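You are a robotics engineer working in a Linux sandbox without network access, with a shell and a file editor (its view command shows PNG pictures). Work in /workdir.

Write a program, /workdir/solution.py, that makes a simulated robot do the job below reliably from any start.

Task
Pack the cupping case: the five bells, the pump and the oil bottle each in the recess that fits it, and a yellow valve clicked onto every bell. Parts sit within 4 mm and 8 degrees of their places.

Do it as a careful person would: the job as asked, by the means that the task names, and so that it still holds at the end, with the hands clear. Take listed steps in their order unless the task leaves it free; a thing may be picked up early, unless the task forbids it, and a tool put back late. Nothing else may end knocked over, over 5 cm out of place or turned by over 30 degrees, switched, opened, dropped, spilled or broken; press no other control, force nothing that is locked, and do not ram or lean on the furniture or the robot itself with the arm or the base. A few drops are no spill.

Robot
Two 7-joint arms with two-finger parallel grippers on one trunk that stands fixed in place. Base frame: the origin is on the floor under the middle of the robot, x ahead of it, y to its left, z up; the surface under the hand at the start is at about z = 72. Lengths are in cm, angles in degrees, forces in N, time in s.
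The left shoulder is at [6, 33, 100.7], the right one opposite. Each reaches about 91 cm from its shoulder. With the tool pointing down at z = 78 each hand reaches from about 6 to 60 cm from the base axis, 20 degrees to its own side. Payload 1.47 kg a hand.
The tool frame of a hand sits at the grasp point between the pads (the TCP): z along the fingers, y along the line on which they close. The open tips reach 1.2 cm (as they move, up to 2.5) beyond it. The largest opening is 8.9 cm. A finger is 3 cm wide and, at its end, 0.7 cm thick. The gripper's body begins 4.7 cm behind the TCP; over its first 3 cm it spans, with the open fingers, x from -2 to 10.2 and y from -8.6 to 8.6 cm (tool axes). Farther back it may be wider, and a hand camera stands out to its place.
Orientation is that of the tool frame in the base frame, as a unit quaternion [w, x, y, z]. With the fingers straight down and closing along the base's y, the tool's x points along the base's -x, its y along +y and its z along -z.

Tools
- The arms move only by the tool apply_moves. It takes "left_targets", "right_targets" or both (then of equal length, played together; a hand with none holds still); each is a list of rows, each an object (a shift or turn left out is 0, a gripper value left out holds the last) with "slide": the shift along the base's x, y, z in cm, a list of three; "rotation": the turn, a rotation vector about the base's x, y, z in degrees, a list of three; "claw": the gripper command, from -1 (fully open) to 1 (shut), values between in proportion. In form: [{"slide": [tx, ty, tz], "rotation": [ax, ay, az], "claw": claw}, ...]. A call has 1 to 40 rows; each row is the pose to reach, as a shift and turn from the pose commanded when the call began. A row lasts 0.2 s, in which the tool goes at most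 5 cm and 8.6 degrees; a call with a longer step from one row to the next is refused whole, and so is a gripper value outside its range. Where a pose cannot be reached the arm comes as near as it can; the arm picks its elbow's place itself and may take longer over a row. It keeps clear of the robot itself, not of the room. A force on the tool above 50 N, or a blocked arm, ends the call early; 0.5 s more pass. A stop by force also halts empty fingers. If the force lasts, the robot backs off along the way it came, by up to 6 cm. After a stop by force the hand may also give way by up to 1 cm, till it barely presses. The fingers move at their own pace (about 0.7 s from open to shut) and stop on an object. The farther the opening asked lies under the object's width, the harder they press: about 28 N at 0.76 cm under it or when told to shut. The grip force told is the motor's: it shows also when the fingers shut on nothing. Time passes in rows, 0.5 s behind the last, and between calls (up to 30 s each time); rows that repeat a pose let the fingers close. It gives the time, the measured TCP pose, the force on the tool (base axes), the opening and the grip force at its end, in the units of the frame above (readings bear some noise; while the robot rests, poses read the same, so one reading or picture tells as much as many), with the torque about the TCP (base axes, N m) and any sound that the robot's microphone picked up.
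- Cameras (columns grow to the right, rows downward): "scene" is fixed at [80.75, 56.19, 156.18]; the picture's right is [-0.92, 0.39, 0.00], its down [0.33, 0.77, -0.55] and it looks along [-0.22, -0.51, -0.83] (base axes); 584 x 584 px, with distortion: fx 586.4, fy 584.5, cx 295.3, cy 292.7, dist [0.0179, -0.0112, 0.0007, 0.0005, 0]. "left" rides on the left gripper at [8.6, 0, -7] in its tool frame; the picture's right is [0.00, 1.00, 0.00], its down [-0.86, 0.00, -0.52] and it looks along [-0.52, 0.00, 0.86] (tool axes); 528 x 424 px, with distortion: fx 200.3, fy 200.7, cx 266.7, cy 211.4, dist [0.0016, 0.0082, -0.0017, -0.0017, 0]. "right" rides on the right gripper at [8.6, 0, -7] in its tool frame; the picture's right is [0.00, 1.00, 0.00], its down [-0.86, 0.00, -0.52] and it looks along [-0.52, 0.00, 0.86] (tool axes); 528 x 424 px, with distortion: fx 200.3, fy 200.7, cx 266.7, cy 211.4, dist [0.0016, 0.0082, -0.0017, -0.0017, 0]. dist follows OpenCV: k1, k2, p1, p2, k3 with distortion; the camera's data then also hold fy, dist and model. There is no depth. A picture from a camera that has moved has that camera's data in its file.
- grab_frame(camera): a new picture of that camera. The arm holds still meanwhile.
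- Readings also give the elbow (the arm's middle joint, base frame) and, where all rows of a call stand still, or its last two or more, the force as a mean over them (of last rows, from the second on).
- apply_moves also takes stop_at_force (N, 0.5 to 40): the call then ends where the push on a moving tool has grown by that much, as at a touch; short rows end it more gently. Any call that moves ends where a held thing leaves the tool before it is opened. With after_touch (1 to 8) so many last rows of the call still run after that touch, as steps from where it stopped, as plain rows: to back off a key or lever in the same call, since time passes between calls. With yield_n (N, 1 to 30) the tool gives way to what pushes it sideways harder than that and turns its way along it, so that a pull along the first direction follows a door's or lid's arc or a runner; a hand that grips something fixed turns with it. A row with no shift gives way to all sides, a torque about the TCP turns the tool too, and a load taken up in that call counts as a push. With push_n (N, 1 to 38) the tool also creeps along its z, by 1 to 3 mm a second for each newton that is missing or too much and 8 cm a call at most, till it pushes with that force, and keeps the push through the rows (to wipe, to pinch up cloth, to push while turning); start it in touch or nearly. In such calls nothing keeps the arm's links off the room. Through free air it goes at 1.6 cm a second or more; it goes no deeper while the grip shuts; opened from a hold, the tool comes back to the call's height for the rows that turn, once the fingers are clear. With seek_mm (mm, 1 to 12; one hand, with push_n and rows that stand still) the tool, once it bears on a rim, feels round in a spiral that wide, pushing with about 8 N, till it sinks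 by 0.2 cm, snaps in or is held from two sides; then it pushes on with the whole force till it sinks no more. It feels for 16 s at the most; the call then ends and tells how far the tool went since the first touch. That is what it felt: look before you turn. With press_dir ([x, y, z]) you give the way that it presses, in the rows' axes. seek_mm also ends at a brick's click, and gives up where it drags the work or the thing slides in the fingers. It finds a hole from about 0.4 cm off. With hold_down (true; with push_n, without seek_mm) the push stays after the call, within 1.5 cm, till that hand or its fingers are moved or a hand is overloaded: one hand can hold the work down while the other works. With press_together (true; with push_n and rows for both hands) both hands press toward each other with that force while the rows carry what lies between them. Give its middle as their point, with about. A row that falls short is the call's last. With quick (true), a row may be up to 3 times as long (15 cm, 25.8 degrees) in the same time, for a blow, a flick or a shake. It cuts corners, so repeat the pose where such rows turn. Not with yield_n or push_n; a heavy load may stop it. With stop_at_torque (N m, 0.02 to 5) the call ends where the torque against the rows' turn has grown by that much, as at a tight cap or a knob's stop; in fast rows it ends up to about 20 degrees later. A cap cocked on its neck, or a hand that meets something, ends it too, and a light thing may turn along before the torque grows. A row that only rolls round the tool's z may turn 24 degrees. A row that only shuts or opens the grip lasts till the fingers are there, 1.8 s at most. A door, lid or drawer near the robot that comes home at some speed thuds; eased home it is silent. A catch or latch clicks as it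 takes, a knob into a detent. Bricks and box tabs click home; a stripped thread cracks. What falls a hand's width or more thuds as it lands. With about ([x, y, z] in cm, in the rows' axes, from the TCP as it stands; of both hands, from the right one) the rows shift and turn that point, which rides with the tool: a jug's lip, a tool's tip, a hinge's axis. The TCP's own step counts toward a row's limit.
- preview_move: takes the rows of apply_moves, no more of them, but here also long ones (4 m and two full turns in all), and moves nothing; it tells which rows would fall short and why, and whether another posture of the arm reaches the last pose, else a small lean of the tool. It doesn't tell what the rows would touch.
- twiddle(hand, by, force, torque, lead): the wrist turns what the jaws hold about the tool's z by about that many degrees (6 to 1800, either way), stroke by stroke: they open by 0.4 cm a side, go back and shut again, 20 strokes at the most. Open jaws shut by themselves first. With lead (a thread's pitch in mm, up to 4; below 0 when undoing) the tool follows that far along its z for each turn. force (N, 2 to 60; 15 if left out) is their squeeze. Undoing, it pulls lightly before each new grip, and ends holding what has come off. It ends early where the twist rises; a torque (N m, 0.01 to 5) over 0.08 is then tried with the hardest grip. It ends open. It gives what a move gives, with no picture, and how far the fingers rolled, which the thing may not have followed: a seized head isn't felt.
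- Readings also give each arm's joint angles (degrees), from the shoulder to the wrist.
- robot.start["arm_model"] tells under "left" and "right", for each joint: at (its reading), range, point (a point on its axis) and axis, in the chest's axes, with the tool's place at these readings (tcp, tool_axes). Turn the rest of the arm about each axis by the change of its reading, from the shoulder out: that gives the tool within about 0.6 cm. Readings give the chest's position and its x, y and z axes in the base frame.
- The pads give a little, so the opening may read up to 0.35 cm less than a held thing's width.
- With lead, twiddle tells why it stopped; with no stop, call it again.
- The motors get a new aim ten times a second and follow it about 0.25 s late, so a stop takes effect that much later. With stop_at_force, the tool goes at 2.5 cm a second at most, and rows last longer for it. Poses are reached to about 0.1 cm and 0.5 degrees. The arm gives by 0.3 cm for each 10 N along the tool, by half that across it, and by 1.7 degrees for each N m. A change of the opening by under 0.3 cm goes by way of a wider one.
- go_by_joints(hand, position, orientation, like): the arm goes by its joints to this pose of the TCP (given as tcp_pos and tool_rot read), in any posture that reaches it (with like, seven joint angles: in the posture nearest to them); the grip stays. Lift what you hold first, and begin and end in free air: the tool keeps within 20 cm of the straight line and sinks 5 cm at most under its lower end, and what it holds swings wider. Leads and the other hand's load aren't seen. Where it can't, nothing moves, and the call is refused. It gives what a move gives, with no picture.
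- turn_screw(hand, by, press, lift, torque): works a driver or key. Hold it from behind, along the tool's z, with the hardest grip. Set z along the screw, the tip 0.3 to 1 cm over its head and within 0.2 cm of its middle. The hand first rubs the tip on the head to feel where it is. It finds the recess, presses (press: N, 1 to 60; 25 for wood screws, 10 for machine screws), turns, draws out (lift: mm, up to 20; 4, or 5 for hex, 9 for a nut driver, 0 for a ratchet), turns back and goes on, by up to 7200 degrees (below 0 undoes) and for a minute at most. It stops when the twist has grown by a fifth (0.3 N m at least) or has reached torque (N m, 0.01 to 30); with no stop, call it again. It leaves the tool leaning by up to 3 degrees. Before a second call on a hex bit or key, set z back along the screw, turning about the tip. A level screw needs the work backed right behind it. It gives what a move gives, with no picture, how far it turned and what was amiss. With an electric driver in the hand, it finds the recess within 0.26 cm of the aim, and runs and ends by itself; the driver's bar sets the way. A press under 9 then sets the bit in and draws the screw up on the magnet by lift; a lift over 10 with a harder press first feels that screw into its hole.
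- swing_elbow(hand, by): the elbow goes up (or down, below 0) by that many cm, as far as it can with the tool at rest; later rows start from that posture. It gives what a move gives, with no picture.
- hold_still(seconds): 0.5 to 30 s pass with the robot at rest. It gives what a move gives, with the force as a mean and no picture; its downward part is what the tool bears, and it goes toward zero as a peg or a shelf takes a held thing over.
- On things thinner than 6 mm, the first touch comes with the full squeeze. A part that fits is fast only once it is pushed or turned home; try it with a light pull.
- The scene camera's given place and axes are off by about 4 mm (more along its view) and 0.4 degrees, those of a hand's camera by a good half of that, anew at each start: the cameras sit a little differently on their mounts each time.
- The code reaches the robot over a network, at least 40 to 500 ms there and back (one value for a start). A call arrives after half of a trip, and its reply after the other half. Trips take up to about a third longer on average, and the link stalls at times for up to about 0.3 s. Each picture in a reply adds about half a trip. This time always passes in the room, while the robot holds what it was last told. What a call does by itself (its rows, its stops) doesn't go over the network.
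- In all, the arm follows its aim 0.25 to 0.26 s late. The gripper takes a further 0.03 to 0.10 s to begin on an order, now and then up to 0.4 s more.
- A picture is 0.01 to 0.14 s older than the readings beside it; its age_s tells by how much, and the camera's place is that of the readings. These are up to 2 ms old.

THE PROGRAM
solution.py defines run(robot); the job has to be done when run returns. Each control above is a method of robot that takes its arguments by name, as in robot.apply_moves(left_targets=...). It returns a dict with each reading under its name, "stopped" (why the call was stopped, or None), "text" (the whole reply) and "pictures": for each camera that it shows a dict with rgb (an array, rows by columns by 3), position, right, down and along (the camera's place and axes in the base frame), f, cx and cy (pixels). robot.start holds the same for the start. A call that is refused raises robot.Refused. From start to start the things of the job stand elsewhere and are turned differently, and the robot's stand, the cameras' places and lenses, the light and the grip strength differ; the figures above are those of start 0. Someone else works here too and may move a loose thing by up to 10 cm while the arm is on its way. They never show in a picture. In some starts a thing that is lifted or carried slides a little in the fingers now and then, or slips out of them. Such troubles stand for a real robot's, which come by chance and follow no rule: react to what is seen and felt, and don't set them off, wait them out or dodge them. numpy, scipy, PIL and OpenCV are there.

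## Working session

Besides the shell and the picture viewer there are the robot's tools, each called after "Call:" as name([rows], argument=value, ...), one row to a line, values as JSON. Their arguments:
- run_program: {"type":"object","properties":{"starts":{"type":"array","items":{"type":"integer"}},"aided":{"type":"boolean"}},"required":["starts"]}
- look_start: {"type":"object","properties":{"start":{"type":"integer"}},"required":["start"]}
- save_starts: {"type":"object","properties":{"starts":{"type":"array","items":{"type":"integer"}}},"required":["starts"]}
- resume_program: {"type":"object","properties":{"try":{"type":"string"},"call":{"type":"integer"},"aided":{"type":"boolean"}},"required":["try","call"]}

Start 0 reads:
time_s: 0.0
left_tcp_pos: [43.39, 16.07, 103.79]
left_tool_rot: [0.0, 0.0, 1.0, 0.0]
left_ft_force: [0.3, 0.5, -0.5]
left_moment: [0.01, 0.01, 0.01]
left_width: 8.87
left_finger_force: 0.0
left_joint angles: [39.8, -13.7, -13.8, 119.1, -3.4, 74.2, -152.7]
left_elbow: [5.4, 35.15, 130.71]
right_tcp_pos: [48.8, -19.57, 97.37]
right_tool_rot: [0.0, 0.0, 1.0, 0.0]
right_ft_force: [-0.4, 0.0, -0.2]
right_moment: [0.02, 0.03, 0.0]
right_width: 8.86
right_finger_force: 0.1
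right_joint angles: [25.7, -4.3, -8.0, 120.6, -0.7, 63.6, -162.1]
right_elbow: [8.91, -32.48, 130.4]
chest position: [0.01, -0.0, 100.68]
chest axes: [[1.0, 0.0004, 0.0], [-0.0004, 1.0, 0.0], [0.0, 0.0, 1.0]]
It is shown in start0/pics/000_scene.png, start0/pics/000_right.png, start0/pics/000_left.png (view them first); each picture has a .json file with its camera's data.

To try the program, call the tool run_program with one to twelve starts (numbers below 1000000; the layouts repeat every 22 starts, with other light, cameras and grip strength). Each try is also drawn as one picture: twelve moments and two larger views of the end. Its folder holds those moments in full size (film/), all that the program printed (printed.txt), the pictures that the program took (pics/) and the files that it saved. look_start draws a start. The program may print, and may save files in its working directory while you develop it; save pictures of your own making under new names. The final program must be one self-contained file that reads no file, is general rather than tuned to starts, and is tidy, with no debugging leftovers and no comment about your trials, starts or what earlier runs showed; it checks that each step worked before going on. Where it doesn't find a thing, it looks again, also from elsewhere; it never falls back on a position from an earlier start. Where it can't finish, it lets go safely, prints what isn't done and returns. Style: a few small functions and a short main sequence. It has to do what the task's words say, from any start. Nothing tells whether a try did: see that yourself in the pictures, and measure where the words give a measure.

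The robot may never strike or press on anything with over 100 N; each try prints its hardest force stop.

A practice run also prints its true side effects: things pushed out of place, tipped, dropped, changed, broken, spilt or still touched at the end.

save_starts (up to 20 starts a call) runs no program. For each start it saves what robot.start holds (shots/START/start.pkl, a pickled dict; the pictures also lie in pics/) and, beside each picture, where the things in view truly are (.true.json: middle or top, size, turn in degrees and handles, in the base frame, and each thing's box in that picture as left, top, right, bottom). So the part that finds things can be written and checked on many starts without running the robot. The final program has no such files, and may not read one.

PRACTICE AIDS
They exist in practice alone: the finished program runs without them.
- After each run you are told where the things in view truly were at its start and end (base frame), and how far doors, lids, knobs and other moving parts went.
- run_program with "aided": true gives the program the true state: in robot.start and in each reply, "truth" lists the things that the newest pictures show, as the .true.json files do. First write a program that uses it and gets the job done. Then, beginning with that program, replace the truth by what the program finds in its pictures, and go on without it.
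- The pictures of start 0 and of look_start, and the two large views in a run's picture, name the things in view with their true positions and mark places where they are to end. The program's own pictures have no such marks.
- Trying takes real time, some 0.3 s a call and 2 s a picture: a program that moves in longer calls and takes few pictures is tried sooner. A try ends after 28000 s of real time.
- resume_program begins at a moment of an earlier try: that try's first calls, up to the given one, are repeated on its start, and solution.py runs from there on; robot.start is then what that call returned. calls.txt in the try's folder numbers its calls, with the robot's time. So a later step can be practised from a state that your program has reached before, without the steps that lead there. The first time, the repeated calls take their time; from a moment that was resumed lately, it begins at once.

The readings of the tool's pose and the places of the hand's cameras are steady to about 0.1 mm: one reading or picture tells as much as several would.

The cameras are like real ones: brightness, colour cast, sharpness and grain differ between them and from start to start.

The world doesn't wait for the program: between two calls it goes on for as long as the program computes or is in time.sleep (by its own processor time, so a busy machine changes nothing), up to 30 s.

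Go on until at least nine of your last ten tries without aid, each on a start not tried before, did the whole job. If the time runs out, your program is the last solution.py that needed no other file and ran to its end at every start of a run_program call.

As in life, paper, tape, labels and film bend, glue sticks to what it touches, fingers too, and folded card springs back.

```bash
cd /workdir; ls -laR . | head -50; for f in start0/pics/*.json; do echo $f; cat $f; echo; done; nproc; python3 -c "import cv2, numpy, scipy; print(cv2.__version__, numpy.__version__, scipy.__version__)"
```

```text
.:
total 16
drwxr-xr-x  4 agent agent 4096 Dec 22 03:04 .
drwxr-xr-x 22 root  root  4096 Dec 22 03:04 ..
drwxr-xr-x  2 agent agent 4096 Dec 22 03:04 pics
drwxr-xr-x  3 agent agent 4096 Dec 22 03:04 start0

./pics:
total 8
drwxr-xr-x 2 agent agent 4096 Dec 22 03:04 .
drwxr-xr-x 4 agent agent 4096 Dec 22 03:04 ..

./start0:
total 12
drwxr-xr-x 3 agent agent 4096 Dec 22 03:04 .
drwxr-xr-x 4 agent agent 4096 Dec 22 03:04 ..
drwxr-xr-x 2 agent agent 4096 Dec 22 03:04 pics

./start0/pics:
total 1028
drwxr-xr-x 2 agent agent   4096 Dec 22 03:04 .
drwxr-xr-x 3 agent agent   4096 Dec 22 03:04 ..
-rw-r--r-- 1 agent agent    271 Jan  1  1970 000_left.json
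-rw-r--r-- 1 agent agent 293322 Jan  1  1970 000_left.png
-rw-r--r-- 1 agent agent    274 Jan  1  1970 000_right.json
-rw-r--r-- 1 agent agent 283903 Jan  1  1970 000_right.png
-rw-r--r-- 1 agent agent    273 Jan  1  1970 000_scene.json
-rw-r--r-- 1 agent agent 449563 Jan  1  1970 000_scene.png
start0/pics/000_left.json
{"position": [34.85, 16.08, 110.8], "right": [-0.002, 1.0, -0.0002], "down": [0.8561, 0.0019, 0.5168], "along": [0.5168, 0.0009, -0.8561], "f": 200.3, "cx": 266.7, "cy": 211.4, "fy": 200.7, "dist": [0.0016, 0.0082, -0.0017, -0.0017, 0], "model": "radial", "age_s": 0.046}
start0/pics/000_right.json
{"position": [40.12, -19.63, 104.36], "right": [-0.0019, 1.0, -0.0007], "down": [0.8558, 0.0019, 0.5172], "along": [0.5172, 0.0004, -0.8558], "f": 200.3, "cx": 266.7, "cy": 211.4, "fy": 200.7, "dist": [0.0016, 0.0082, -0.0017, -0.0017, 0], "model": "radial", "age_s": 0.018}
start0/pics/000_scene.json
{"position": [80.75, 56.19, 156.18], "right": [-0.9202, 0.3913, 0.0], "down": [0.3257, 0.7658, -0.5545], "along": [-0.217, -0.5102, -0.8322], "f": 586.4, "cx": 295.3, "cy": 292.7, "fy": 584.5, "dist": [0.0179, -0.0112, 0.0007, 0.0005, 0], "model": "radial", "age_s": 0.097}
2
4.12.0 2.3.5 1.16.1
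```

View /workdir/start0/pics/000_scene.png

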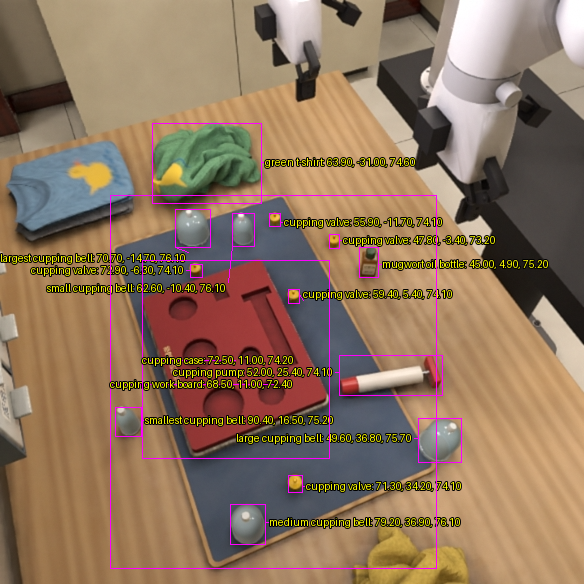

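View /workdir/start0/pics/000_right.png

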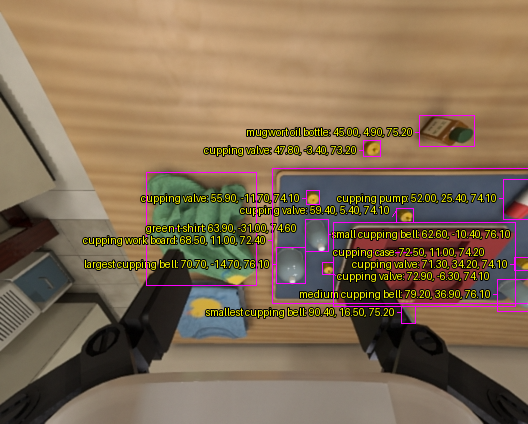

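View /workdir/start0/pics/000_left.png

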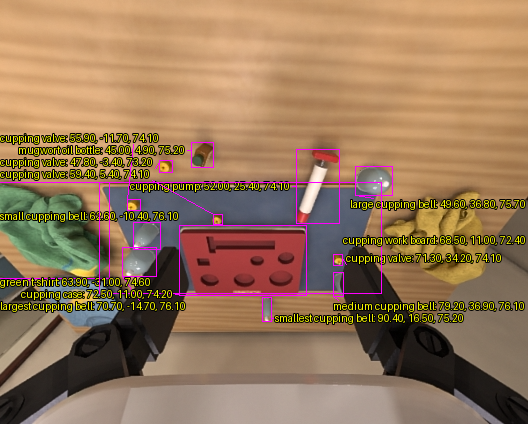

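Call:
save_starts(starts=[0,1,2,3,4,5,6,7,8,9,10,11,12,13,14,15,16,17,18,19])

```text
shots/0: start.pkl, pics/000_scene.true.json, pics/000_right.true.json, pics/000_left.true.json
shots/1: start.pkl, pics/000_scene.true.json, pics/000_right.true.json, pics/000_left.true.json
shots/2: start.pkl, pics/000_scene.true.json, pics/000_right.true.json, pics/000_left.true.json
shots/3: start.pkl, pics/000_scene.true.json, pics/000_right.true.json, pics/000_left.true.json
shots/4: start.pkl, pics/000_scene.true.json, pics/000_right.true.json, pics/000_left.true.json
shots/5: start.pkl, pics/000_scene.true.json, pics/000_right.true.json, pics/000_left.true.json
shots/6: start.pkl, pics/000_scene.true.json, pics/000_right.true.json, pics/000_left.true.json
shots/7: start.pkl, pics/000_scene.true.json, pics/000_right.true.json, pics/000_left.true.json
shots/8: start.pkl, pics/000_scene.true.json, pics/000_right.true.json, pics/000_left.true.json
shots/9: start.pkl, pics/000_scene.true.json, pics/000_right.true.json, pics/000_left.true.json
shots/10: start.pkl, pics/000_scene.true.json, pics/000_right.true.json, pics/000_left.true.json
shots/11: start.pkl, pics/000_scene.true.json, pics/000_right.true.json, pics/000_left.true.json
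shots/12: start.pkl, pics/000_scene.true.json, pics/000_right.true.json, pics/000_left.true.json
shots/13: start.pkl, pics/000_scene.true.json, pics/000_right.true.json, pics/000_left.true.json
shots/14: start.pkl, pics/000_scene.true.json, pics/000_right.true.json, pics/000_left.true.json
shots/15: start.pkl, pics/000_scene.true.json, pics/000_right.true.json, pics/000_left.true.json
shots/16: start.pkl, pics/000_scene.true.json, pics/000_right.true.json, pics/000_left.true.json
shots/17: start.pkl, pics/000_scene.true.json, pics/000_right.true.json, pics/000_left.true.json
shots/18: start.pkl, pics/000_scene.true.json, pics/000_right.true.json, pics/000_left.true.json
shots/19: start.pkl, pics/000_scene.true.json, pics/000_right.true.json, pics/000_left.true.json
```

Call:
look_start(start=1)

```text
time_s: 0.0
left_tcp_pos: [44.49, 12.74, 105.75]
left_tool_rot: [0.0, 0.0, 1.0, 0.0]
left_ft_force: [0.3, 0.5, -0.4]
left_moment: [0.02, -0.02, 0.02]
left_width: 8.88
left_finger_force: 0.0
left_joint angles: [41.0, -8.8, -12.2, 111.4, -1.9, 77.3, -150.6]
left_elbow: [7.11, 33.46, 130.65]
right_tcp_pos: [48.52, -28.7, 99.46]
right_tool_rot: [0.0, 0.0, 1.0, 0.0]
right_ft_force: [-0.6, -0.1, -0.2]
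right_moment: [0.0, 0.02, 0.0]
right_width: 8.88
right_finger_force: 0.1
right_joint angles: [77.4, -22.8, -63.2, 121.3, -21.5, 70.8, -156.5]
right_elbow: [8.55, -43.23, 128.62]
chest position: [-0.01, 0.01, 100.71]
chest axes: [[1.0, 0.0004, 0.0], [-0.0004, 1.0, 0.0], [0.0, 0.0, 1.0]]
pictures: runs/002_start1/pics/000_scene.png, runs/002_start1/pics/000_right.png, runs/002_start1/pics/000_left.png
```

Call:
save_starts(starts=[20,21,22,23,24,25,26,27,28,29,30,31,32,33,34,35,36,37,38,39])

```text
shots/20: start.pkl, pics/000_scene.true.json, pics/000_right.true.json, pics/000_left.true.json
shots/21: start.pkl, pics/000_scene.true.json, pics/000_right.true.json, pics/000_left.true.json
shots/22: start.pkl, pics/000_scene.true.json, pics/000_right.true.json, pics/000_left.true.json
shots/23: start.pkl, pics/000_scene.true.json, pics/000_right.true.json, pics/000_left.true.json
shots/24: start.pkl, pics/000_scene.true.json, pics/000_right.true.json, pics/000_left.true.json
shots/25: start.pkl, pics/000_scene.true.json, pics/000_right.true.json, pics/000_left.true.json
shots/26: start.pkl, pics/000_scene.true.json, pics/000_right.true.json, pics/000_left.true.json
shots/27: start.pkl, pics/000_scene.true.json, pics/000_right.true.json, pics/000_left.true.json
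shots/28: start.pkl, pics/000_scene.true.json, pics/000_right.true.json, pics/000_left.true.json
shots/29: start.pkl, pics/000_scene.true.json, pics/000_right.true.json, pics/000_left.true.json
shots/30: start.pkl, pics/000_scene.true.json, pics/000_right.true.json, pics/000_left.true.json
shots/31: start.pkl, pics/000_scene.true.json, pics/000_right.true.json, pics/000_left.true.json
shots/32: start.pkl, pics/000_scene.true.json, pics/000_right.true.json, pics/000_left.true.json
shots/33: start.pkl, pics/000_scene.true.json, pics/000_right.true.json, pics/000_left.true.json
shots/34: start.pkl, pics/000_scene.true.json, pics/000_right.true.json, pics/000_left.true.json
shots/35: start.pkl, pics/000_scene.true.json, pics/000_right.true.json, pics/000_left.true.json
shots/36: start.pkl, pics/000_scene.true.json, pics/000_right.true.json, pics/000_left.true.json
shots/37: start.pkl, pics/000_scene.true.json, pics/000_right.true.json, pics/000_left.true.json
shots/38: start.pkl, pics/000_scene.true.json, pics/000_right.true.json, pics/000_left.true.json
shots/39: start.pkl, pics/000_scene.true.json, pics/000_right.true.json, pics/000_left.true.json
```

```bash
cd /workdir; ls shots/0 shots/0/pics; cat shots/0/pics/000_scene.true.json; echo; python3 -c "
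import pickle
d=pickle.load(open('shots/0/start.pkl','rb'))
for k,v in d.items():
    if k=='pictures':
        for c,p in v.items(): print(c,{a:(b.shape if a=='rgb' else b) for a,b in p.items()})
    else: print(k,repr(v))
"
```

```text
shots/0:
pics
start.pkl

shots/0/pics:
000_left.json
000_left.png
000_left.true.json
000_right.json
000_right.png
000_right.true.json
000_scene.json
000_scene.png
000_scene.true.json
{"time_s": 0.0, "things": [{"name": "largest cupping bell", "centre": [70.7, -14.7, 76.1], "size": [5.8, 5.8, 6.4], "yaw": -76.0, "tilt": 0, "foot_top_z": [72.9, 79.3], "box": [175, 209, 210, 247]}, {"name": "large cupping bell", "centre": [49.6, 36.8, 75.7], "size": [5.1, 5.1, 6.4], "yaw": -81.0, "tilt": 14, "foot_top_z": [71.9, 79.5], "box": [418, 418, 461, 462]}, {"name": "medium cupping bell", "centre": [79.2, 36.9, 76.1], "size": [4.4, 4.4, 6.4], "yaw": 83.0, "tilt": 0, "foot_top_z": [72.9, 79.3], "box": [230, 504, 265, 544]}, {"name": "small cupping bell", "centre": [62.6, -10.4, 76.1], "size": [3.7, 3.7, 6.4], "yaw": 40.0, "tilt": 0, "foot_top_z": [72.9, 79.3], "box": [232, 213, 254, 246]}, {"name": "smallest cupping bell", "centre": [90.4, 16.5, 75.2], "size": [3.0, 3.0, 6.4], "yaw": -107.0, "tilt": 0, "foot_top_z": [72.0, 78.4], "box": [115, 407, 141, 436]}, {"name": "cupping pump", "centre": [52.0, 25.4, 74.1], "size": [15.0, 4.6, 2.5], "yaw": 168.0, "tilt": 0, "foot_top_z": [72.9, 75.4], "box": [339, 355, 442, 395]}, {"name": "mugwort oil bottle", "centre": [45.0, 4.9, 75.2], "size": [2.7, 2.1, 6.5], "yaw": 153.0, "tilt": 0, "foot_top_z": [72.0, 78.5], "box": [359, 247, 378, 277]}, {"name": "cupping valve", "centre": [71.3, 34.2, 74.1], "size": [1.9, 1.9, 2.5], "yaw": 96.0, "tilt": 0, "foot_top_z": [72.9, 75.4], "box": [288, 475, 302, 492]}, {"name":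 "cupping valve", "centre": [59.4, 5.4, 74.1], "size": [1.9, 1.9, 2.5], "yaw": -87.0, "tilt": 0, "foot_top_z": [72.9, 75.4], "box": [288, 289, 299, 303]}, {"name": "cupping valve", "centre": [55.9, -11.7, 74.1], "size": [1.9, 1.9, 2.5], "yaw": 25.0, "tilt": 0, "foot_top_z": [72.9, 75.4], "box": [269, 213, 280, 226]}, {"name": "cupping valve", "centre": [72.9, -6.3, 74.1], "size": [1.9, 1.9, 2.5], "yaw": 168.0, "tilt": 0, "foot_top_z": [72.9, 75.4], "box": [190, 264, 202, 277]}, {"name": "cupping valve", "centre": [47.8, -3.4, 73.2], "size": [1.9, 1.9, 2.5], "yaw": 82.0, "tilt": 0, "foot_top_z": [72.0, 74.5], "box": [329, 234, 339, 248]}, {"name": "green t-shirt", "centre": [63.9, -31.0, 74.6], "corners": [[53.4, -39.6, 72.2], [68.7, -40.8, 72.5], [73.9, -24.9, 76.4], [54.0, -23.7, 73.2]], "top_z": 79.5, "box": [152, 123, 261, 203]}, {"name": "cupping work board", "centre": [68.5, 11.0, 72.4], "size": [58.0, 34.0, 0.9], "yaw": -90.0, "tilt": 0, "foot_top_z": [72.0, 72.9], "box": [110, 195, 436, 568]}, {"name": "cupping case", "centre": [72.5, 11.0, 74.2], "size": [28.8, 21.8, 2.6], "yaw": -90.0, "tilt": 0, "foot_top_z": [72.9, 75.5], "box": [142, 260, 329, 458]}]}
stopped None
text 'time_s: 0.0\nleft_tcp_pos: [43.39, 16.07, 103.79]\nleft_tool_rot: [0.0, 0.0, 1.0, 0.0]\nleft_ft_force: [0.3, 0.5, -0.5]\nleft_moment: [0.01, 0.01, 0.01]\nleft_width: 8.87\nleft_finger_force: 0.0\nleft_joint angles: [39.8, -13.7, -13.8, 119.1, -3.4, 74.2, -152.7]\nleft_elbow: [5.4, 35.15, 130.71]\nright_tcp_pos: [48.8, -19.57, 97.37]\nright_tool_rot: [0.0, 0.0, 1.0, 0.0]\nright_ft_force: [-0.4, 0.0, -0.2]\nright_moment: [0.02, 0.03, 0.0]\nright_width: 8.86\nright_finger_force: 0.1\nright_joint angles: [25.7, -4.3, -8.0, 120.6, -0.7, 63.6, -162.1]\nright_elbow: [8.91, -32.48, 130.4]\nchest position: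 [0.01, -0.0, 100.68]\nchest axes: [[1.0, 0.0004, 0.0], [-0.0004, 1.0, 0.0], [0.0, 0.0, 1.0]]'
time_s 0.0
left_tcp_pos [43.39, 16.07, 103.79]
left_tool_rot [0.0, 0.0, 1.0, 0.0]
left_ft_force [0.3, 0.5, -0.5]
left_moment [0.01, 0.01, 0.01]
left_width 8.87
left_finger_force 0.0
left_joint angles [39.8, -13.7, -13.8, 119.1, -3.4, 74.2, -152.7]
left_elbow [5.4, 35.15, 130.71]
right_tcp_pos [48.8, -19.57, 97.37]
right_tool_rot [0.0, 0.0, 1.0, 0.0]
right_ft_force [-0.4, 0.0, -0.2]
right_moment [0.02, 0.03, 0.0]
right_width 8.86
right_finger_force 0.1
right_joint angles [25.7, -4.3, -8.0, 120.6, -0.7, 63.6, -162.1]
right_elbow [8.91, -32.48, 130.4]
chest position [0.01, -0.0, 100.68]
chest axes [[1.0, 0.0004, 0.0], [-0.0004, 1.0, 0.0], [0.0, 0.0, 1.0]]
scene {'position': array([ 80.75,  56.19, 156.18]), 'right': array([-0.9202,  0.3913,  0.    ]), 'down': array([ 0.3257,  0.7658, -0.5545]), 'along': array([-0.217 , -0.5102, -0.8322]), 'f': 586.4, 'cx': 295.3, 'cy': 292.7, 'fy': 584.5, 'dist': array([ 0.0179, -0.0112,  0.0007,  0.0005,  0.    ]), 'model': 'radial', 'age_s': 0.097, 'rgb': (584, 584, 3)}
right {'position': array([ 40.12, -19.63, 104.36]), 'right': array([-1.9e-03,  1.0e+00, -7.0e-04]), 'down': array([0.8558, 0.0019, 0.5172]), 'along': array([ 5.172e-01,  4.000e-04, -8.558e-01]), 'f': 200.3, 'cx': 266.7, 'cy': 211.4, 'fy': 200.7, 'dist': array([ 0.0016,  0.0082, -0.0017, -0.0017,  0.    ]), 'model': 'radial', 'age_s': 0.018, 'rgb': (424, 528, 3)}
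left {'position': array([ 34.85,  16.08, 110.8 ]), 'right': array([-2.e-03,  1.e+00, -2.e-04]), 'down': array([0.8561, 0.0019, 0.5168]), 'along': array([ 0.5168,  0.0009, -0.8561]), 'f': 200.3, 'cx': 266.7, 'cy': 211.4, 'fy': 200.7, 'dist': array([ 0.0016,  0.0082, -0.0017, -0.0017,  0.    ]), 'model': 'radial', 'age_s': 0.046, 'rgb': (424, 528, 3)}
arm_model {'left': {'at': [39.83, -13.67, -13.81, 119.14, -3.37, 74.17, -152.67], 'range': [[-175.0, 175.0], [-116.0, 118.0], [-175.0, 175.0], [-3.0, 181.0], [-175.0, 175.0], [-95.0, 178.0], [-175.0, 175.0]], 'point': [[6.0, 33.0, 0.0], [6.0, 33.0, 0.0], [0.68, 37.43, 28.47], [5.29, 35.22, 29.67], [36.65, 19.54, 27.78], [36.65, 19.54, 27.78], [43.41, 16.06, 18.08]], 'axis': [[0.0, 0.0, -1.0], [0.6405, 0.768, 0.0], [0.1815, -0.1514, -0.9717], [0.4438, 0.8944, -0.0564], [-0.8549, 0.4414, 0.2728], [0.4588, 0.8886, 0.0001], [0.0, 0.0, 1.0]], 'slides': [False, False, False, False, False, False, False], 'tcp': [43.41, 16.06, 3.1], 'tool_axes': [[-1.0, -0.0004, 0.0], [-0.0004, 1.0, 0.0], [0.0, 0.0, -1.0]]}, 'right': {'at': [25.65, -4.27, -8.05, 120.56, -0.7, 63.64, -162.07], 'range': [[-175.0, 175.0], [-116.0, 118.0], [-175.0, 175.0], [-3.0, 181.0], [-175.0, 175.0], [-95.0, 178.0], [-175.0, 175.0]], 'point': [[6.0, -33.0, 0.0], [6.0, -33.0, 0.0], [4.03, -33.94, 29.22], [9.03, -32.36, 29.61], [41.53, -21.94, 21.36], [41.53, -21.94, 21.36], [48.77, -19.61, 11.66]], 'axis': [[0.0, 0.0, 1.0], [-0.4329, 0.9014, 0.0], [-0.0671, -0.0322, 0.9972], [-0.3028, 0.953, 0.0104], [0.8528, 0.2758, -0.4436], [-0.308, 0.9514, -0.0006], [0.0007, -0.0004, -1.0]], 'slides': [False, False, False, False, False, False, False], 'tcp': [48.78, -19.61, -3.32], 'tool_axes': [[-1.0, -0.0001, -0.0007], [-0.0001, 1.0, -0.0004], [0.0007, -0.0004, -1.0]]}}
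```

View /workdir/runs/002_start1/pics/000_scene.png

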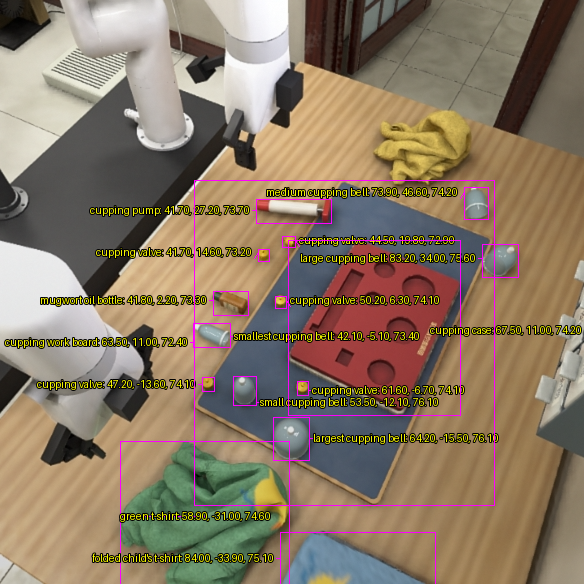

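```bash
cd /workdir; cat > tab.py <<'E'
import json,sys,glob
for s in range(int(sys.argv[1]),int(sys.argv[2])):
    seen={}
    for c in ['scene','left','right']:
        for t in json.load(open(f'shots/{s}/pics/000_{c}.true.json'))['things']:
            seen.setdefault((t['name'],tuple(t.get('centre',[0]))),(t,[]))[1].append(c[0])
    print('START',s, json.load(open(f'shots/{s}/pics/000_scene.json'))['position'])
    for k,(t,cs) in sorted(seen.items()):
        print('  ',t['name'][:24].ljust(24),t.get('centre'),t.get('size'),t.get('yaw'),t.get('tilt'),t.get('foot_top_z'),''.join(cs))
E
python3 tab.py 0 11
```

```text
START 0 [80.75, 56.19, 156.18]
   cupping case             [72.5, 11.0, 74.2] [28.8, 21.8, 2.6] -90.0 0 [72.9, 75.5] slr
   cupping pump             [52.0, 25.4, 74.1] [15.0, 4.6, 2.5] 168.0 0 [72.9, 75.4] slr
   cupping valve            [47.8, -3.4, 73.2] [1.9, 1.9, 2.5] 82.0 0 [72.0, 74.5] slr
   cupping valve            [55.9, -11.7, 74.1] [1.9, 1.9, 2.5] 25.0 0 [72.9, 75.4] slr
   cupping valve            [59.4, 5.4, 74.1] [1.9, 1.9, 2.5] -87.0 0 [72.9, 75.4] slr
   cupping valve            [71.3, 34.2, 74.1] [1.9, 1.9, 2.5] 96.0 0 [72.9, 75.4] slr
   cupping valve            [72.9, -6.3, 74.1] [1.9, 1.9, 2.5] 168.0 0 [72.9, 75.4] slr
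   cupping work board       [68.5, 11.0, 72.4] [58.0, 34.0, 0.9] -90.0 0 [72.0, 72.9] slr
   green t-shirt            [63.9, -31.0, 74.6] None None None None slr
   large cupping bell       [49.6, 36.8, 75.7] [5.1, 5.1, 6.4] -81.0 14 [71.9, 79.5] slr
   largest cupping bell     [70.7, -14.7, 76.1] [5.8, 5.8, 6.4] -76.0 0 [72.9, 79.3] slr
   medium cupping bell      [79.2, 36.9, 76.1] [4.4, 4.4, 6.4] 83.0 0 [72.9, 79.3] slr
   mugwort oil bottle       [45.0, 4.9, 75.2] [2.7, 2.1, 6.5] 153.0 0 [72.0, 78.5] slr
   small cupping bell       [62.6, -10.4, 76.1] [3.7, 3.7, 6.4] 40.0 0 [72.9, 79.3] slr
   smallest cupping bell    [90.4, 16.5, 75.2] [3.0, 3.0, 6.4] -107.0 0 [72.0, 78.4] slr
START 1 [77.41, -38.67, 162.2]
   cupping case             [67.5, 11.0, 74.2] [28.8, 21.8, 2.6] -90.0 0 [72.9, 75.5] slr
   cupping pump             [41.7, 27.2, 73.7] [15.0, 4.6, 2.5] 18.0 5 [71.8, 75.7] slr
   cupping valve            [41.7, 14.6, 73.2] [1.9, 1.9, 2.5] -17.0 0 [72.0, 74.5] slr
   cupping valve            [44.5, 19.8, 72.9] [1.9, 1.9, 2.5] -87.0 90 [71.6, 74.2] slr
   cupping valve            [47.2, -13.6, 74.1] [1.9, 1.9, 2.5] -64.0 0 [72.9, 75.4] slr
   cupping valve            [50.2, 6.3, 74.1] [1.9, 1.9, 2.5] 85.0 0 [72.9, 75.4] slr
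   cupping valve            [61.6, -6.7, 74.1] [1.9, 1.9, 2.5] 117.0 0 [72.9, 75.4] slr
   cupping work board       [63.5, 11.0, 72.4] [58.0, 34.0, 0.9] -90.0 0 [72.0, 72.9] slr
   folded child's t-shirt   [84.0, -33.9, 75.1] [18.9, 22.9, 2.1] -89.0 0 [74.1, 76.2] slr
   green t-shirt            [58.9, -31.0, 74.6] None None None None slr
   large cupping bell       [83.2, 34.0, 75.6] [5.1, 5.1, 6.4] -89.0 11 [72.0, 79.3] slr
   largest cupping bell     [64.2, -15.5, 76.1] [5.8, 5.8, 6.4] -9.0 0 [72.9, 79.3] slr
   medium cupping bell      [73.9, 46.6, 74.2] [4.4, 4.4, 6.4] 22.0 91 [71.3, 77.0] slr
   mugwort oil bottle       [41.8, 2.2, 73.3] [2.7, 2.1, 6.5] -44.0 90 [72.0, 74.7] slr
   small cupping bell       [53.5, -12.1, 76.1] [3.7, 3.7, 6.4] -13.0 0 [72.9, 79.3] slr
   smallest cupping bell    [42.1, -5.1, 73.4] [3.0, 3.0, 6.4] -88.0 91 [71.2, 75.6] slr
START 2 [86.99, -37.62, 162.32]
   cupping case             [67.5, 6.0, 74.2] [28.8, 21.8, 2.6] -90.0 0 [72.9, 75.5] slr
   cupping pump             [44.7, 29.4, 73.9] [15.0, 4.6, 2.5] 39.0 13 [71.4, 76.4] slr
   cupping valve            [46.7, 15.5, 74.1] [1.9, 1.9, 2.5] -4.0 0 [72.9, 75.4] slr
   cupping valve            [57.0, 26.4, 74.1] [1.9, 1.9, 2.5] 12.0 0 [72.9, 75.4] slr
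   cupping valve            [69.9, -13.3, 74.1] [1.9, 1.9, 2.5] -54.0 0 [72.9, 75.4] slr
   cupping valve            [78.9, -13.6, 74.1] [1.9, 1.9, 2.5] 92.0 0 [72.9, 75.4] slr
   cupping valve            [86.0, 1.6, 73.2] [1.9, 1.9, 2.5] -135.0 0 [72.0, 74.5] slr
   cupping work board       [63.5, 6.0, 72.4] [58.0, 34.0, 0.9] -90.0 0 [72.0, 72.9] slr
   green t-shirt            [58.9, -36.0, 74.6] None None None None slr
   large cupping bell       [90.1, 10.3, 75.2] [5.1, 5.1, 6.4] -135.0 0 [72.0, 78.4] slr
   largest cupping bell     [50.6, -20.8, 76.1] [5.8, 5.8, 6.4] 25.0 0 [72.9, 79.3] slr
   medium cupping bell      [73.5, 33.4, 76.1] [4.4, 4.4, 6.4] -1.0 0 [72.9, 79.3] slr
   mugwort oil bottle       [41.4, 5.6, 73.0] [2.7, 2.1, 6.5] -92.0 90 [72.0, 74.1] slr
   small cupping bell       [36.6, -10.2, 75.2] [3.7, 3.7, 6.4] 179.0 0 [72.0, 78.4] slr
   smallest cupping bell    [49.0, -10.4, 76.1] [3.0, 3.0, 6.4] -138.0 0 [72.9, 79.3] slr
START 3 [-0.65, -77.55, 141.31]
   cupping pump             [42.6, 25.5, 73.8] [15.0, 4.6, 2.5] 14.0 7 [71.7, 75.9] slr
   cupping valve            [40.4, 15.6, 73.2] [1.9, 1.9, 2.5] 85.0 0 [72.0, 74.5] slr
   cupping valve            [42.8, -5.3, 73.2] [1.9, 1.9, 2.5] 67.0 0 [72.0, 74.5] slr
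   cupping valve            [49.3, -21.1, 74.1] [1.9, 1.9, 2.5] 58.0 0 [72.9, 75.4] slr
   cupping valve            [72.0, -31.3, 72.9] [1.9, 1.9, 2.5] 31.0 90 [71.6, 74.2] slr
   cupping valve            [83.6, -13.9, 72.9] [1.9, 1.9, 2.5] -27.0 126 [71.3, 74.5] slr
   green t-shirt            [58.9, -41.0, 74.6] None None None None slr
   large cupping bell       [68.9, 24.0, 76.1] [5.1, 5.1, 6.4] -90.0 0 [72.9, 79.3] slr
   largest cupping bell     [67.3, -19.2, 76.1] [5.8, 5.8, 6.4] 53.0 0 [72.9, 79.3] slr
   medium cupping bell      [83.2, 18.0, 75.2] [4.4, 4.4, 6.4] -44.0 0 [72.0, 78.4] slr
   mugwort oil bottle       [62.0, 28.1, 76.1] [2.7, 2.1, 6.5] 29.0 0 [72.9, 79.4] slr
   small cupping bell       [34.3, 1.0, 75.2] [3.7, 3.7, 6.4] -126.0 0 [72.0, 78.4] slr
   smallest cupping bell    [58.6, -18.2, 76.1] [3.0, 3.0, 6.4] 57.0 0 [72.9, 79.3] slr
   yellow t-shirt           [59.6, 45.4, 75.0] None None None None slr
START 4 [59.91, -113.35, 151.34]
   cupping case             [67.5, -4.0, 74.2] [28.8, 21.8, 2.6] -90.0 0 [72.9, 75.5] slr
   cupping pump             [79.6, 22.0, 74.1] [15.0, 4.6, 2.5] 76.0 0 [72.9, 75.4] slr
   cupping valve            [41.6, 6.1, 73.2] [1.9, 1.9, 2.5] 56.0 0 [72.0, 74.5] slr
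   cupping valve            [54.3, 4.3, 74.1] [1.9, 1.9, 2.5] -179.0 0 [72.9, 75.4] slr
   cupping valve            [55.0, -36.0, 72.9] [1.9, 1.9, 2.5] 37.0 126 [71.1, 74.7] slr
   cupping valve            [58.5, -24.3, 74.1] [1.9, 1.9, 2.5] 80.0 0 [72.9, 75.4] slr
   cupping valve            [68.6, -28.7, 74.1] [1.9, 1.9, 2.5] -83.0 0 [72.9, 75.4] slr
   cupping work board       [63.5, -4.0, 72.4] [58.0, 34.0, 0.9] -90.0 0 [72.0, 72.9] slr
   green t-shirt            [58.9, -46.0, 74.6] None None None None slr
   large cupping bell       [58.5, 23.8, 76.1] [5.1, 5.1, 6.4] -176.0 0 [72.9, 79.3] slr
   largest cupping bell     [82.0, -24.0, 75.8] [5.8, 5.8, 6.4] -146.0 15 [71.7, 79.9] slr
   medium cupping bell      [69.0, 18.1, 76.1] [4.4, 4.4, 6.4] 104.0 0 [72.9, 79.3] slr
   mugwort oil bottle       [50.5, 12.3, 76.1] [2.7, 2.1, 6.5] -7.0 0 [72.9, 79.4] slr
   small cupping bell       [37.6, -3.6, 75.2] [3.7, 3.7, 6.4] 14.0 0 [72.0, 78.4] slr
   smallest cupping bell    [51.0, -18.1, 76.1] [3.0, 3.0, 6.4] -136.0 0 [72.9, 79.3] slr
START 5 [89.32, -50.88, 145.16]
   cupping case             [67.5, 6.0, 74.2] [28.8, 21.8, 2.6] -90.0 0 [72.9, 75.5] slr
   cupping pump             [45.3, 20.3, 74.0] [15.0, 4.6, 2.5] 32.0 17 [71.3, 76.6] slr
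   cupping valve            [40.9, -7.7, 73.2] [1.9, 1.9, 2.5] 133.0 0 [72.0, 74.5] slr
   cupping valve            [55.6, -11.9, 74.1] [1.9, 1.9, 2.5] 12.0 0 [72.9, 75.4] slr
   cupping valve            [63.4, -14.2, 74.1] [1.9, 1.9, 2.5] -25.0 0 [72.9, 75.4] slr
   cupping valve            [68.3, 30.4, 74.1] [1.9, 1.9, 2.5] 137.0 0 [72.9, 75.4] slr
   cupping valve            [83.0, 2.3, 73.2] [1.9, 1.9, 2.5] -133.0 0 [72.0, 74.5] slr
   cupping work board       [63.5, 6.0, 72.4] [58.0, 34.0, 0.9] -90.0 0 [72.0, 72.9] slr
   green t-shirt            [58.9, -36.0, 74.6] None None None None slr
   large cupping bell       [74.6, 36.7, 75.8] [5.1, 5.1, 6.4] 158.0 16 [71.8, 79.7] slr
   largest cupping bell     [72.9, -14.1, 76.1] [5.8, 5.8, 6.4] -55.0 0 [72.9, 79.3] slr
   medium cupping bell      [85.8, 34.6, 75.2] [4.4, 4.4, 6.4] 97.0 0 [72.0, 78.4] slr
   mugwort oil bottle       [59.6, 30.8, 76.1] [2.7, 2.1, 6.5] -43.0 0 [72.9, 79.4] slr
   small cupping bell       [65.7, -22.2, 76.1] [3.7, 3.7, 6.4] 109.0 0 [72.9, 79.3] slr
   smallest cupping bell    [47.3, 6.1, 76.1] [3.0, 3.0, 6.4] -20.0 0 [72.9, 79.3] slr
START 6 [60.0, 58.11, 151.37]
   cupping case             [67.5, -4.0, 74.2] [28.8, 21.8, 2.6] -90.0 0 [72.9, 75.5] slr
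   cupping pump             [43.8, 10.4, 73.9] [15.0, 4.6, 2.5] 15.0 11 [71.5, 76.2] slr
   cupping valve            [40.3, -3.1, 73.2] [1.9, 1.9, 2.5] 11.0 0 [72.0, 74.5] slr
   cupping valve            [55.1, -25.0, 74.1] [1.9, 1.9, 2.5] 96.0 0 [72.9, 75.4] slr
   cupping valve            [61.1, -35.6, 73.0] [1.9, 1.9, 2.5] 167.0 86 [71.6, 74.3] slr
   cupping valve            [63.7, -25.7, 74.1] [1.9, 1.9, 2.5] -134.0 0 [72.9, 75.4] slr
   cupping valve            [64.9, -31.7, 74.1] [1.9, 1.9, 2.5] -66.0 0 [72.9, 75.4] slr
   cupping work board       [63.5, -4.0, 72.4] [58.0, 34.0, 0.9] -90.0 0 [72.0, 72.9] slr
   green t-shirt            [58.9, -46.0, 74.6] None None None None slr
   large cupping bell       [52.1, 22.7, 76.1] [5.1, 5.1, 6.4] 159.0 0 [72.9, 79.3] slr
   largest cupping bell     [48.7, -29.7, 76.1] [5.8, 5.8, 6.4] 119.0 0 [72.9, 79.3] slr
   medium cupping bell      [72.0, 17.6, 76.1] [4.4, 4.4, 6.4] 167.0 0 [72.9, 79.3] slr
   mugwort oil bottle       [54.5, 15.8, 76.1] [2.7, 2.1, 6.5] -77.0 0 [72.9, 79.4] slr
   small cupping bell       [48.4, -9.5, 76.1] [3.7, 3.7, 6.4] 179.0 0 [72.9, 79.3] slr
   smallest cupping bell    [85.6, -26.5, 73.4] [3.0, 3.0, 6.4] -91.0 91 [71.2, 75.6] slr
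START 7 [74.62, -57.74, 191.1]
   cupping case             [67.5, 6.0, 74.2] [28.8, 21.8, 2.6] -90.0 0 [72.9, 75.5] slr
   cupping pump             [38.4, 4.3, 73.2] [15.0, 4.6, 2.5] -12.0 0 [72.0, 74.5] slr
   cupping valve            [42.0, -3.0, 73.2] [1.9, 1.9, 2.5] 155.0 0 [72.0, 74.5] slr
   cupping valve            [47.2, 22.9, 74.1] [1.9, 1.9, 2.5] 72.0 0 [72.9, 75.4] slr
   cupping valve            [53.9, 1.5, 74.1] [1.9, 1.9, 2.5] -32.0 0 [72.9, 75.4] slr
   cupping valve            [70.1, 26.9, 74.1] [1.9, 1.9, 2.5] 21.0 0 [72.9, 75.4] slr
   cupping valve            [70.8, -18.7, 74.1] [1.9, 1.9, 2.5] -29.0 0 [72.9, 75.4] slr
   cupping work board       [63.5, 6.0, 72.4] [58.0, 34.0, 0.9] -90.0 0 [72.0, 72.9] slr
   green t-shirt            [58.9, -36.0, 74.6] None None None None slr
   large cupping bell       [49.7, 30.5, 76.1] [5.1, 5.1, 6.4] 175.0 0 [72.9, 79.3] slr
   largest cupping bell     [43.2, -14.0, 75.6] [5.8, 5.8, 6.4] 4.0 10 [71.9, 79.4] slr
   medium cupping bell      [56.8, 31.0, 76.1] [4.4, 4.4, 6.4] 163.0 0 [72.9, 79.3] slr
   mugwort oil bottle       [79.3, 34.3, 76.1] [2.7, 2.1, 6.5] 5.0 0 [72.9, 79.4] slr
   small cupping bell       [50.5, -5.6, 76.1] [3.7, 3.7, 6.4] -97.0 0 [72.9, 79.3] slr
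   smallest cupping bell    [70.8, -13.9, 76.1] [3.0, 3.0, 6.4] 9.0 0 [72.9, 79.3] slr
   yellow t-shirt           [59.6, 50.4, 75.0] None None None None slr
START 8 [40.19, -93.86, 160.03]
   cupping case             [67.5, 6.0, 74.2] [28.8, 21.8, 2.6] -90.0 0 [72.9, 75.5] slr
   cupping pump             [44.1, 19.0, 73.9] [15.0, 4.6, 2.5] -9.0 12 [71.5, 76.3] slr
   cupping valve            [46.8, -18.3, 74.1] [1.9, 1.9, 2.5] 114.0 0 [72.9, 75.4] slr
   cupping valve            [46.8, 26.2, 74.1] [1.9, 1.9, 2.5] -13.0 0 [72.9, 75.4] slr
   cupping valve            [54.3, -9.8, 74.1] [1.9, 1.9, 2.5] -95.0 0 [72.9, 75.4] slr
   cupping valve            [61.4, 23.8, 74.1] [1.9, 1.9, 2.5] -61.0 0 [72.9, 75.4] slr
   cupping valve            [69.8, -12.6, 74.1] [1.9, 1.9, 2.5] -95.0 0 [72.9, 75.4] slr
   cupping work board       [63.5, 6.0, 72.4] [58.0, 34.0, 0.9] -90.0 0 [72.0, 72.9] slr
   large cupping bell       [55.8, 33.0, 76.1] [5.1, 5.1, 6.4] 83.0 0 [72.9, 79.3] slr
   largest cupping bell     [78.3, -13.8, 76.1] [5.8, 5.8, 6.4] -101.0 0 [72.9, 79.3] slr
   medium cupping bell      [89.0, 29.9, 75.2] [4.4, 4.4, 6.4] -90.0 0 [72.0, 78.4] slr
   mugwort oil bottle       [76.6, 32.0, 76.1] [2.7, 2.1, 6.5] -36.0 0 [72.9, 79.4] slr
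   small cupping bell       [52.8, -19.3, 76.1] [3.7, 3.7, 6.4] 23.0 0 [72.9, 79.3] slr
   smallest cupping bell    [48.0, -6.2, 76.1] [3.0, 3.0, 6.4] -16.0 0 [72.9, 79.3] slr
   yellow t-shirt           [59.6, 50.4, 75.0] None None None None slr
START 9 [53.48, -74.18, 136.56]
   cupping case             [67.5, 1.0, 74.2] [28.8, 21.8, 2.6] -90.0 0 [72.9, 75.5] slr
   cupping pump             [44.2, 20.9, 73.9] [15.0, 4.6, 2.5] 136.0 5 [72.0, 75.8] slr
   cupping valve            [43.8, 9.6, 72.9] [1.9, 1.9, 2.5] -82.0 90 [71.6, 74.2] slr
   cupping valve            [44.5, -20.6, 72.9] [1.9, 1.9, 2.5] -82.0 90 [71.6, 74.2] slr
   cupping valve            [59.2, -29.2, 73.2] [1.9, 1.9, 2.5] 156.0 0 [72.0, 74.5] slr
   cupping valve            [63.0, -18.3, 74.1] [1.9, 1.9, 2.5] 24.0 0 [72.9, 75.4] slr
   cupping valve            [84.6, -1.2, 73.2] [1.9, 1.9, 2.5] 0.0 0 [72.0, 74.5] slr
   cupping work board       [63.5, 1.0, 72.4] [58.0, 34.0, 0.9] -90.0 0 [72.0, 72.9] slr
   green t-shirt            [58.9, -41.0, 74.6] None None None None slr
   large cupping bell       [86.2, 19.0, 75.2] [5.1, 5.1, 6.4] 54.0 0 [72.0, 78.4] slr
   largest cupping bell     [70.5, -20.4, 76.1] [5.8, 5.8, 6.4] -48.0 0 [72.9, 79.3] slr
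   medium cupping bell      [72.6, 26.3, 76.1] [4.4, 4.4, 6.4] -172.0 0 [72.9, 79.3] slr
   mugwort oil bottle       [65.7, 21.4, 76.1] [2.7, 2.1, 6.5] 86.0 0 [72.9, 79.4] slr
   small cupping bell       [53.6, -22.9, 76.1] [3.7, 3.7, 6.4] 33.0 0 [72.9, 79.3] slr
   smallest cupping bell    [86.8, -20.6, 75.2] [3.0, 3.0, 6.4] 99.0 0 [72.0, 78.4] slr
START 10 [40.59, -103.25, 152.46]
   cupping case             [67.5, 6.0, 74.2] [28.8, 21.8, 2.6] -90.0 0 [72.9, 75.5] slr
   cupping pump             [48.7, 31.0, 74.1] [15.0, 4.6, 2.5] 26.0 0 [72.9, 75.4] slr
   cupping valve            [38.8, 4.2, 73.2] [1.9, 1.9, 2.5] 85.0 0 [72.0, 74.5] slr
   cupping valve            [48.3, 8.6, 74.1] [1.9, 1.9, 2.5] 87.0 0 [72.9, 75.4] slr
   cupping valve            [52.8, -22.4, 74.1] [1.9, 1.9, 2.5] 131.0 0 [72.9, 75.4] slr
   cupping valve            [63.4, -20.2, 74.1] [1.9, 1.9, 2.5] 12.0 0 [72.9, 75.4] slr
   cupping valve            [84.7, -0.6, 73.2] [1.9, 1.9, 2.5] 87.0 0 [72.0, 74.5] slr
   cupping work board       [63.5, 6.0, 72.4] [58.0, 34.0, 0.9] -90.0 0 [72.0, 72.9] slr
   folded child's t-shirt   [84.0, -38.9, 75.1] [18.9, 22.9, 2.1] -89.0 0 [74.1, 76.2] slr
   green t-shirt            [58.9, -36.0, 74.6] None None None None slr
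   large cupping bell       [83.2, 30.8, 75.6] [5.1, 5.1, 6.4] 109.0 11 [71.8, 79.4] slr
   largest cupping bell     [76.6, -21.6, 76.1] [5.8, 5.8, 6.4] -79.0 0 [72.9, 79.3] slr
   medium cupping bell      [86.9, 11.4, 75.2] [4.4, 4.4, 6.4] -104.0 0 [72.0, 78.4] slr
   mugwort oil bottle       [40.7, 19.9, 75.2] [2.7, 2.1, 6.5] -142.0 0 [72.0, 78.5] slr
   small cupping bell       [49.7, -4.7, 76.1] [3.7, 3.7, 6.4] 52.0 0 [72.9, 79.3] slr
   smallest cupping bell    [52.6, 2.3, 76.1] [3.0, 3.0, 6.4] 20.0 0 [72.9, 79.3] slr
```

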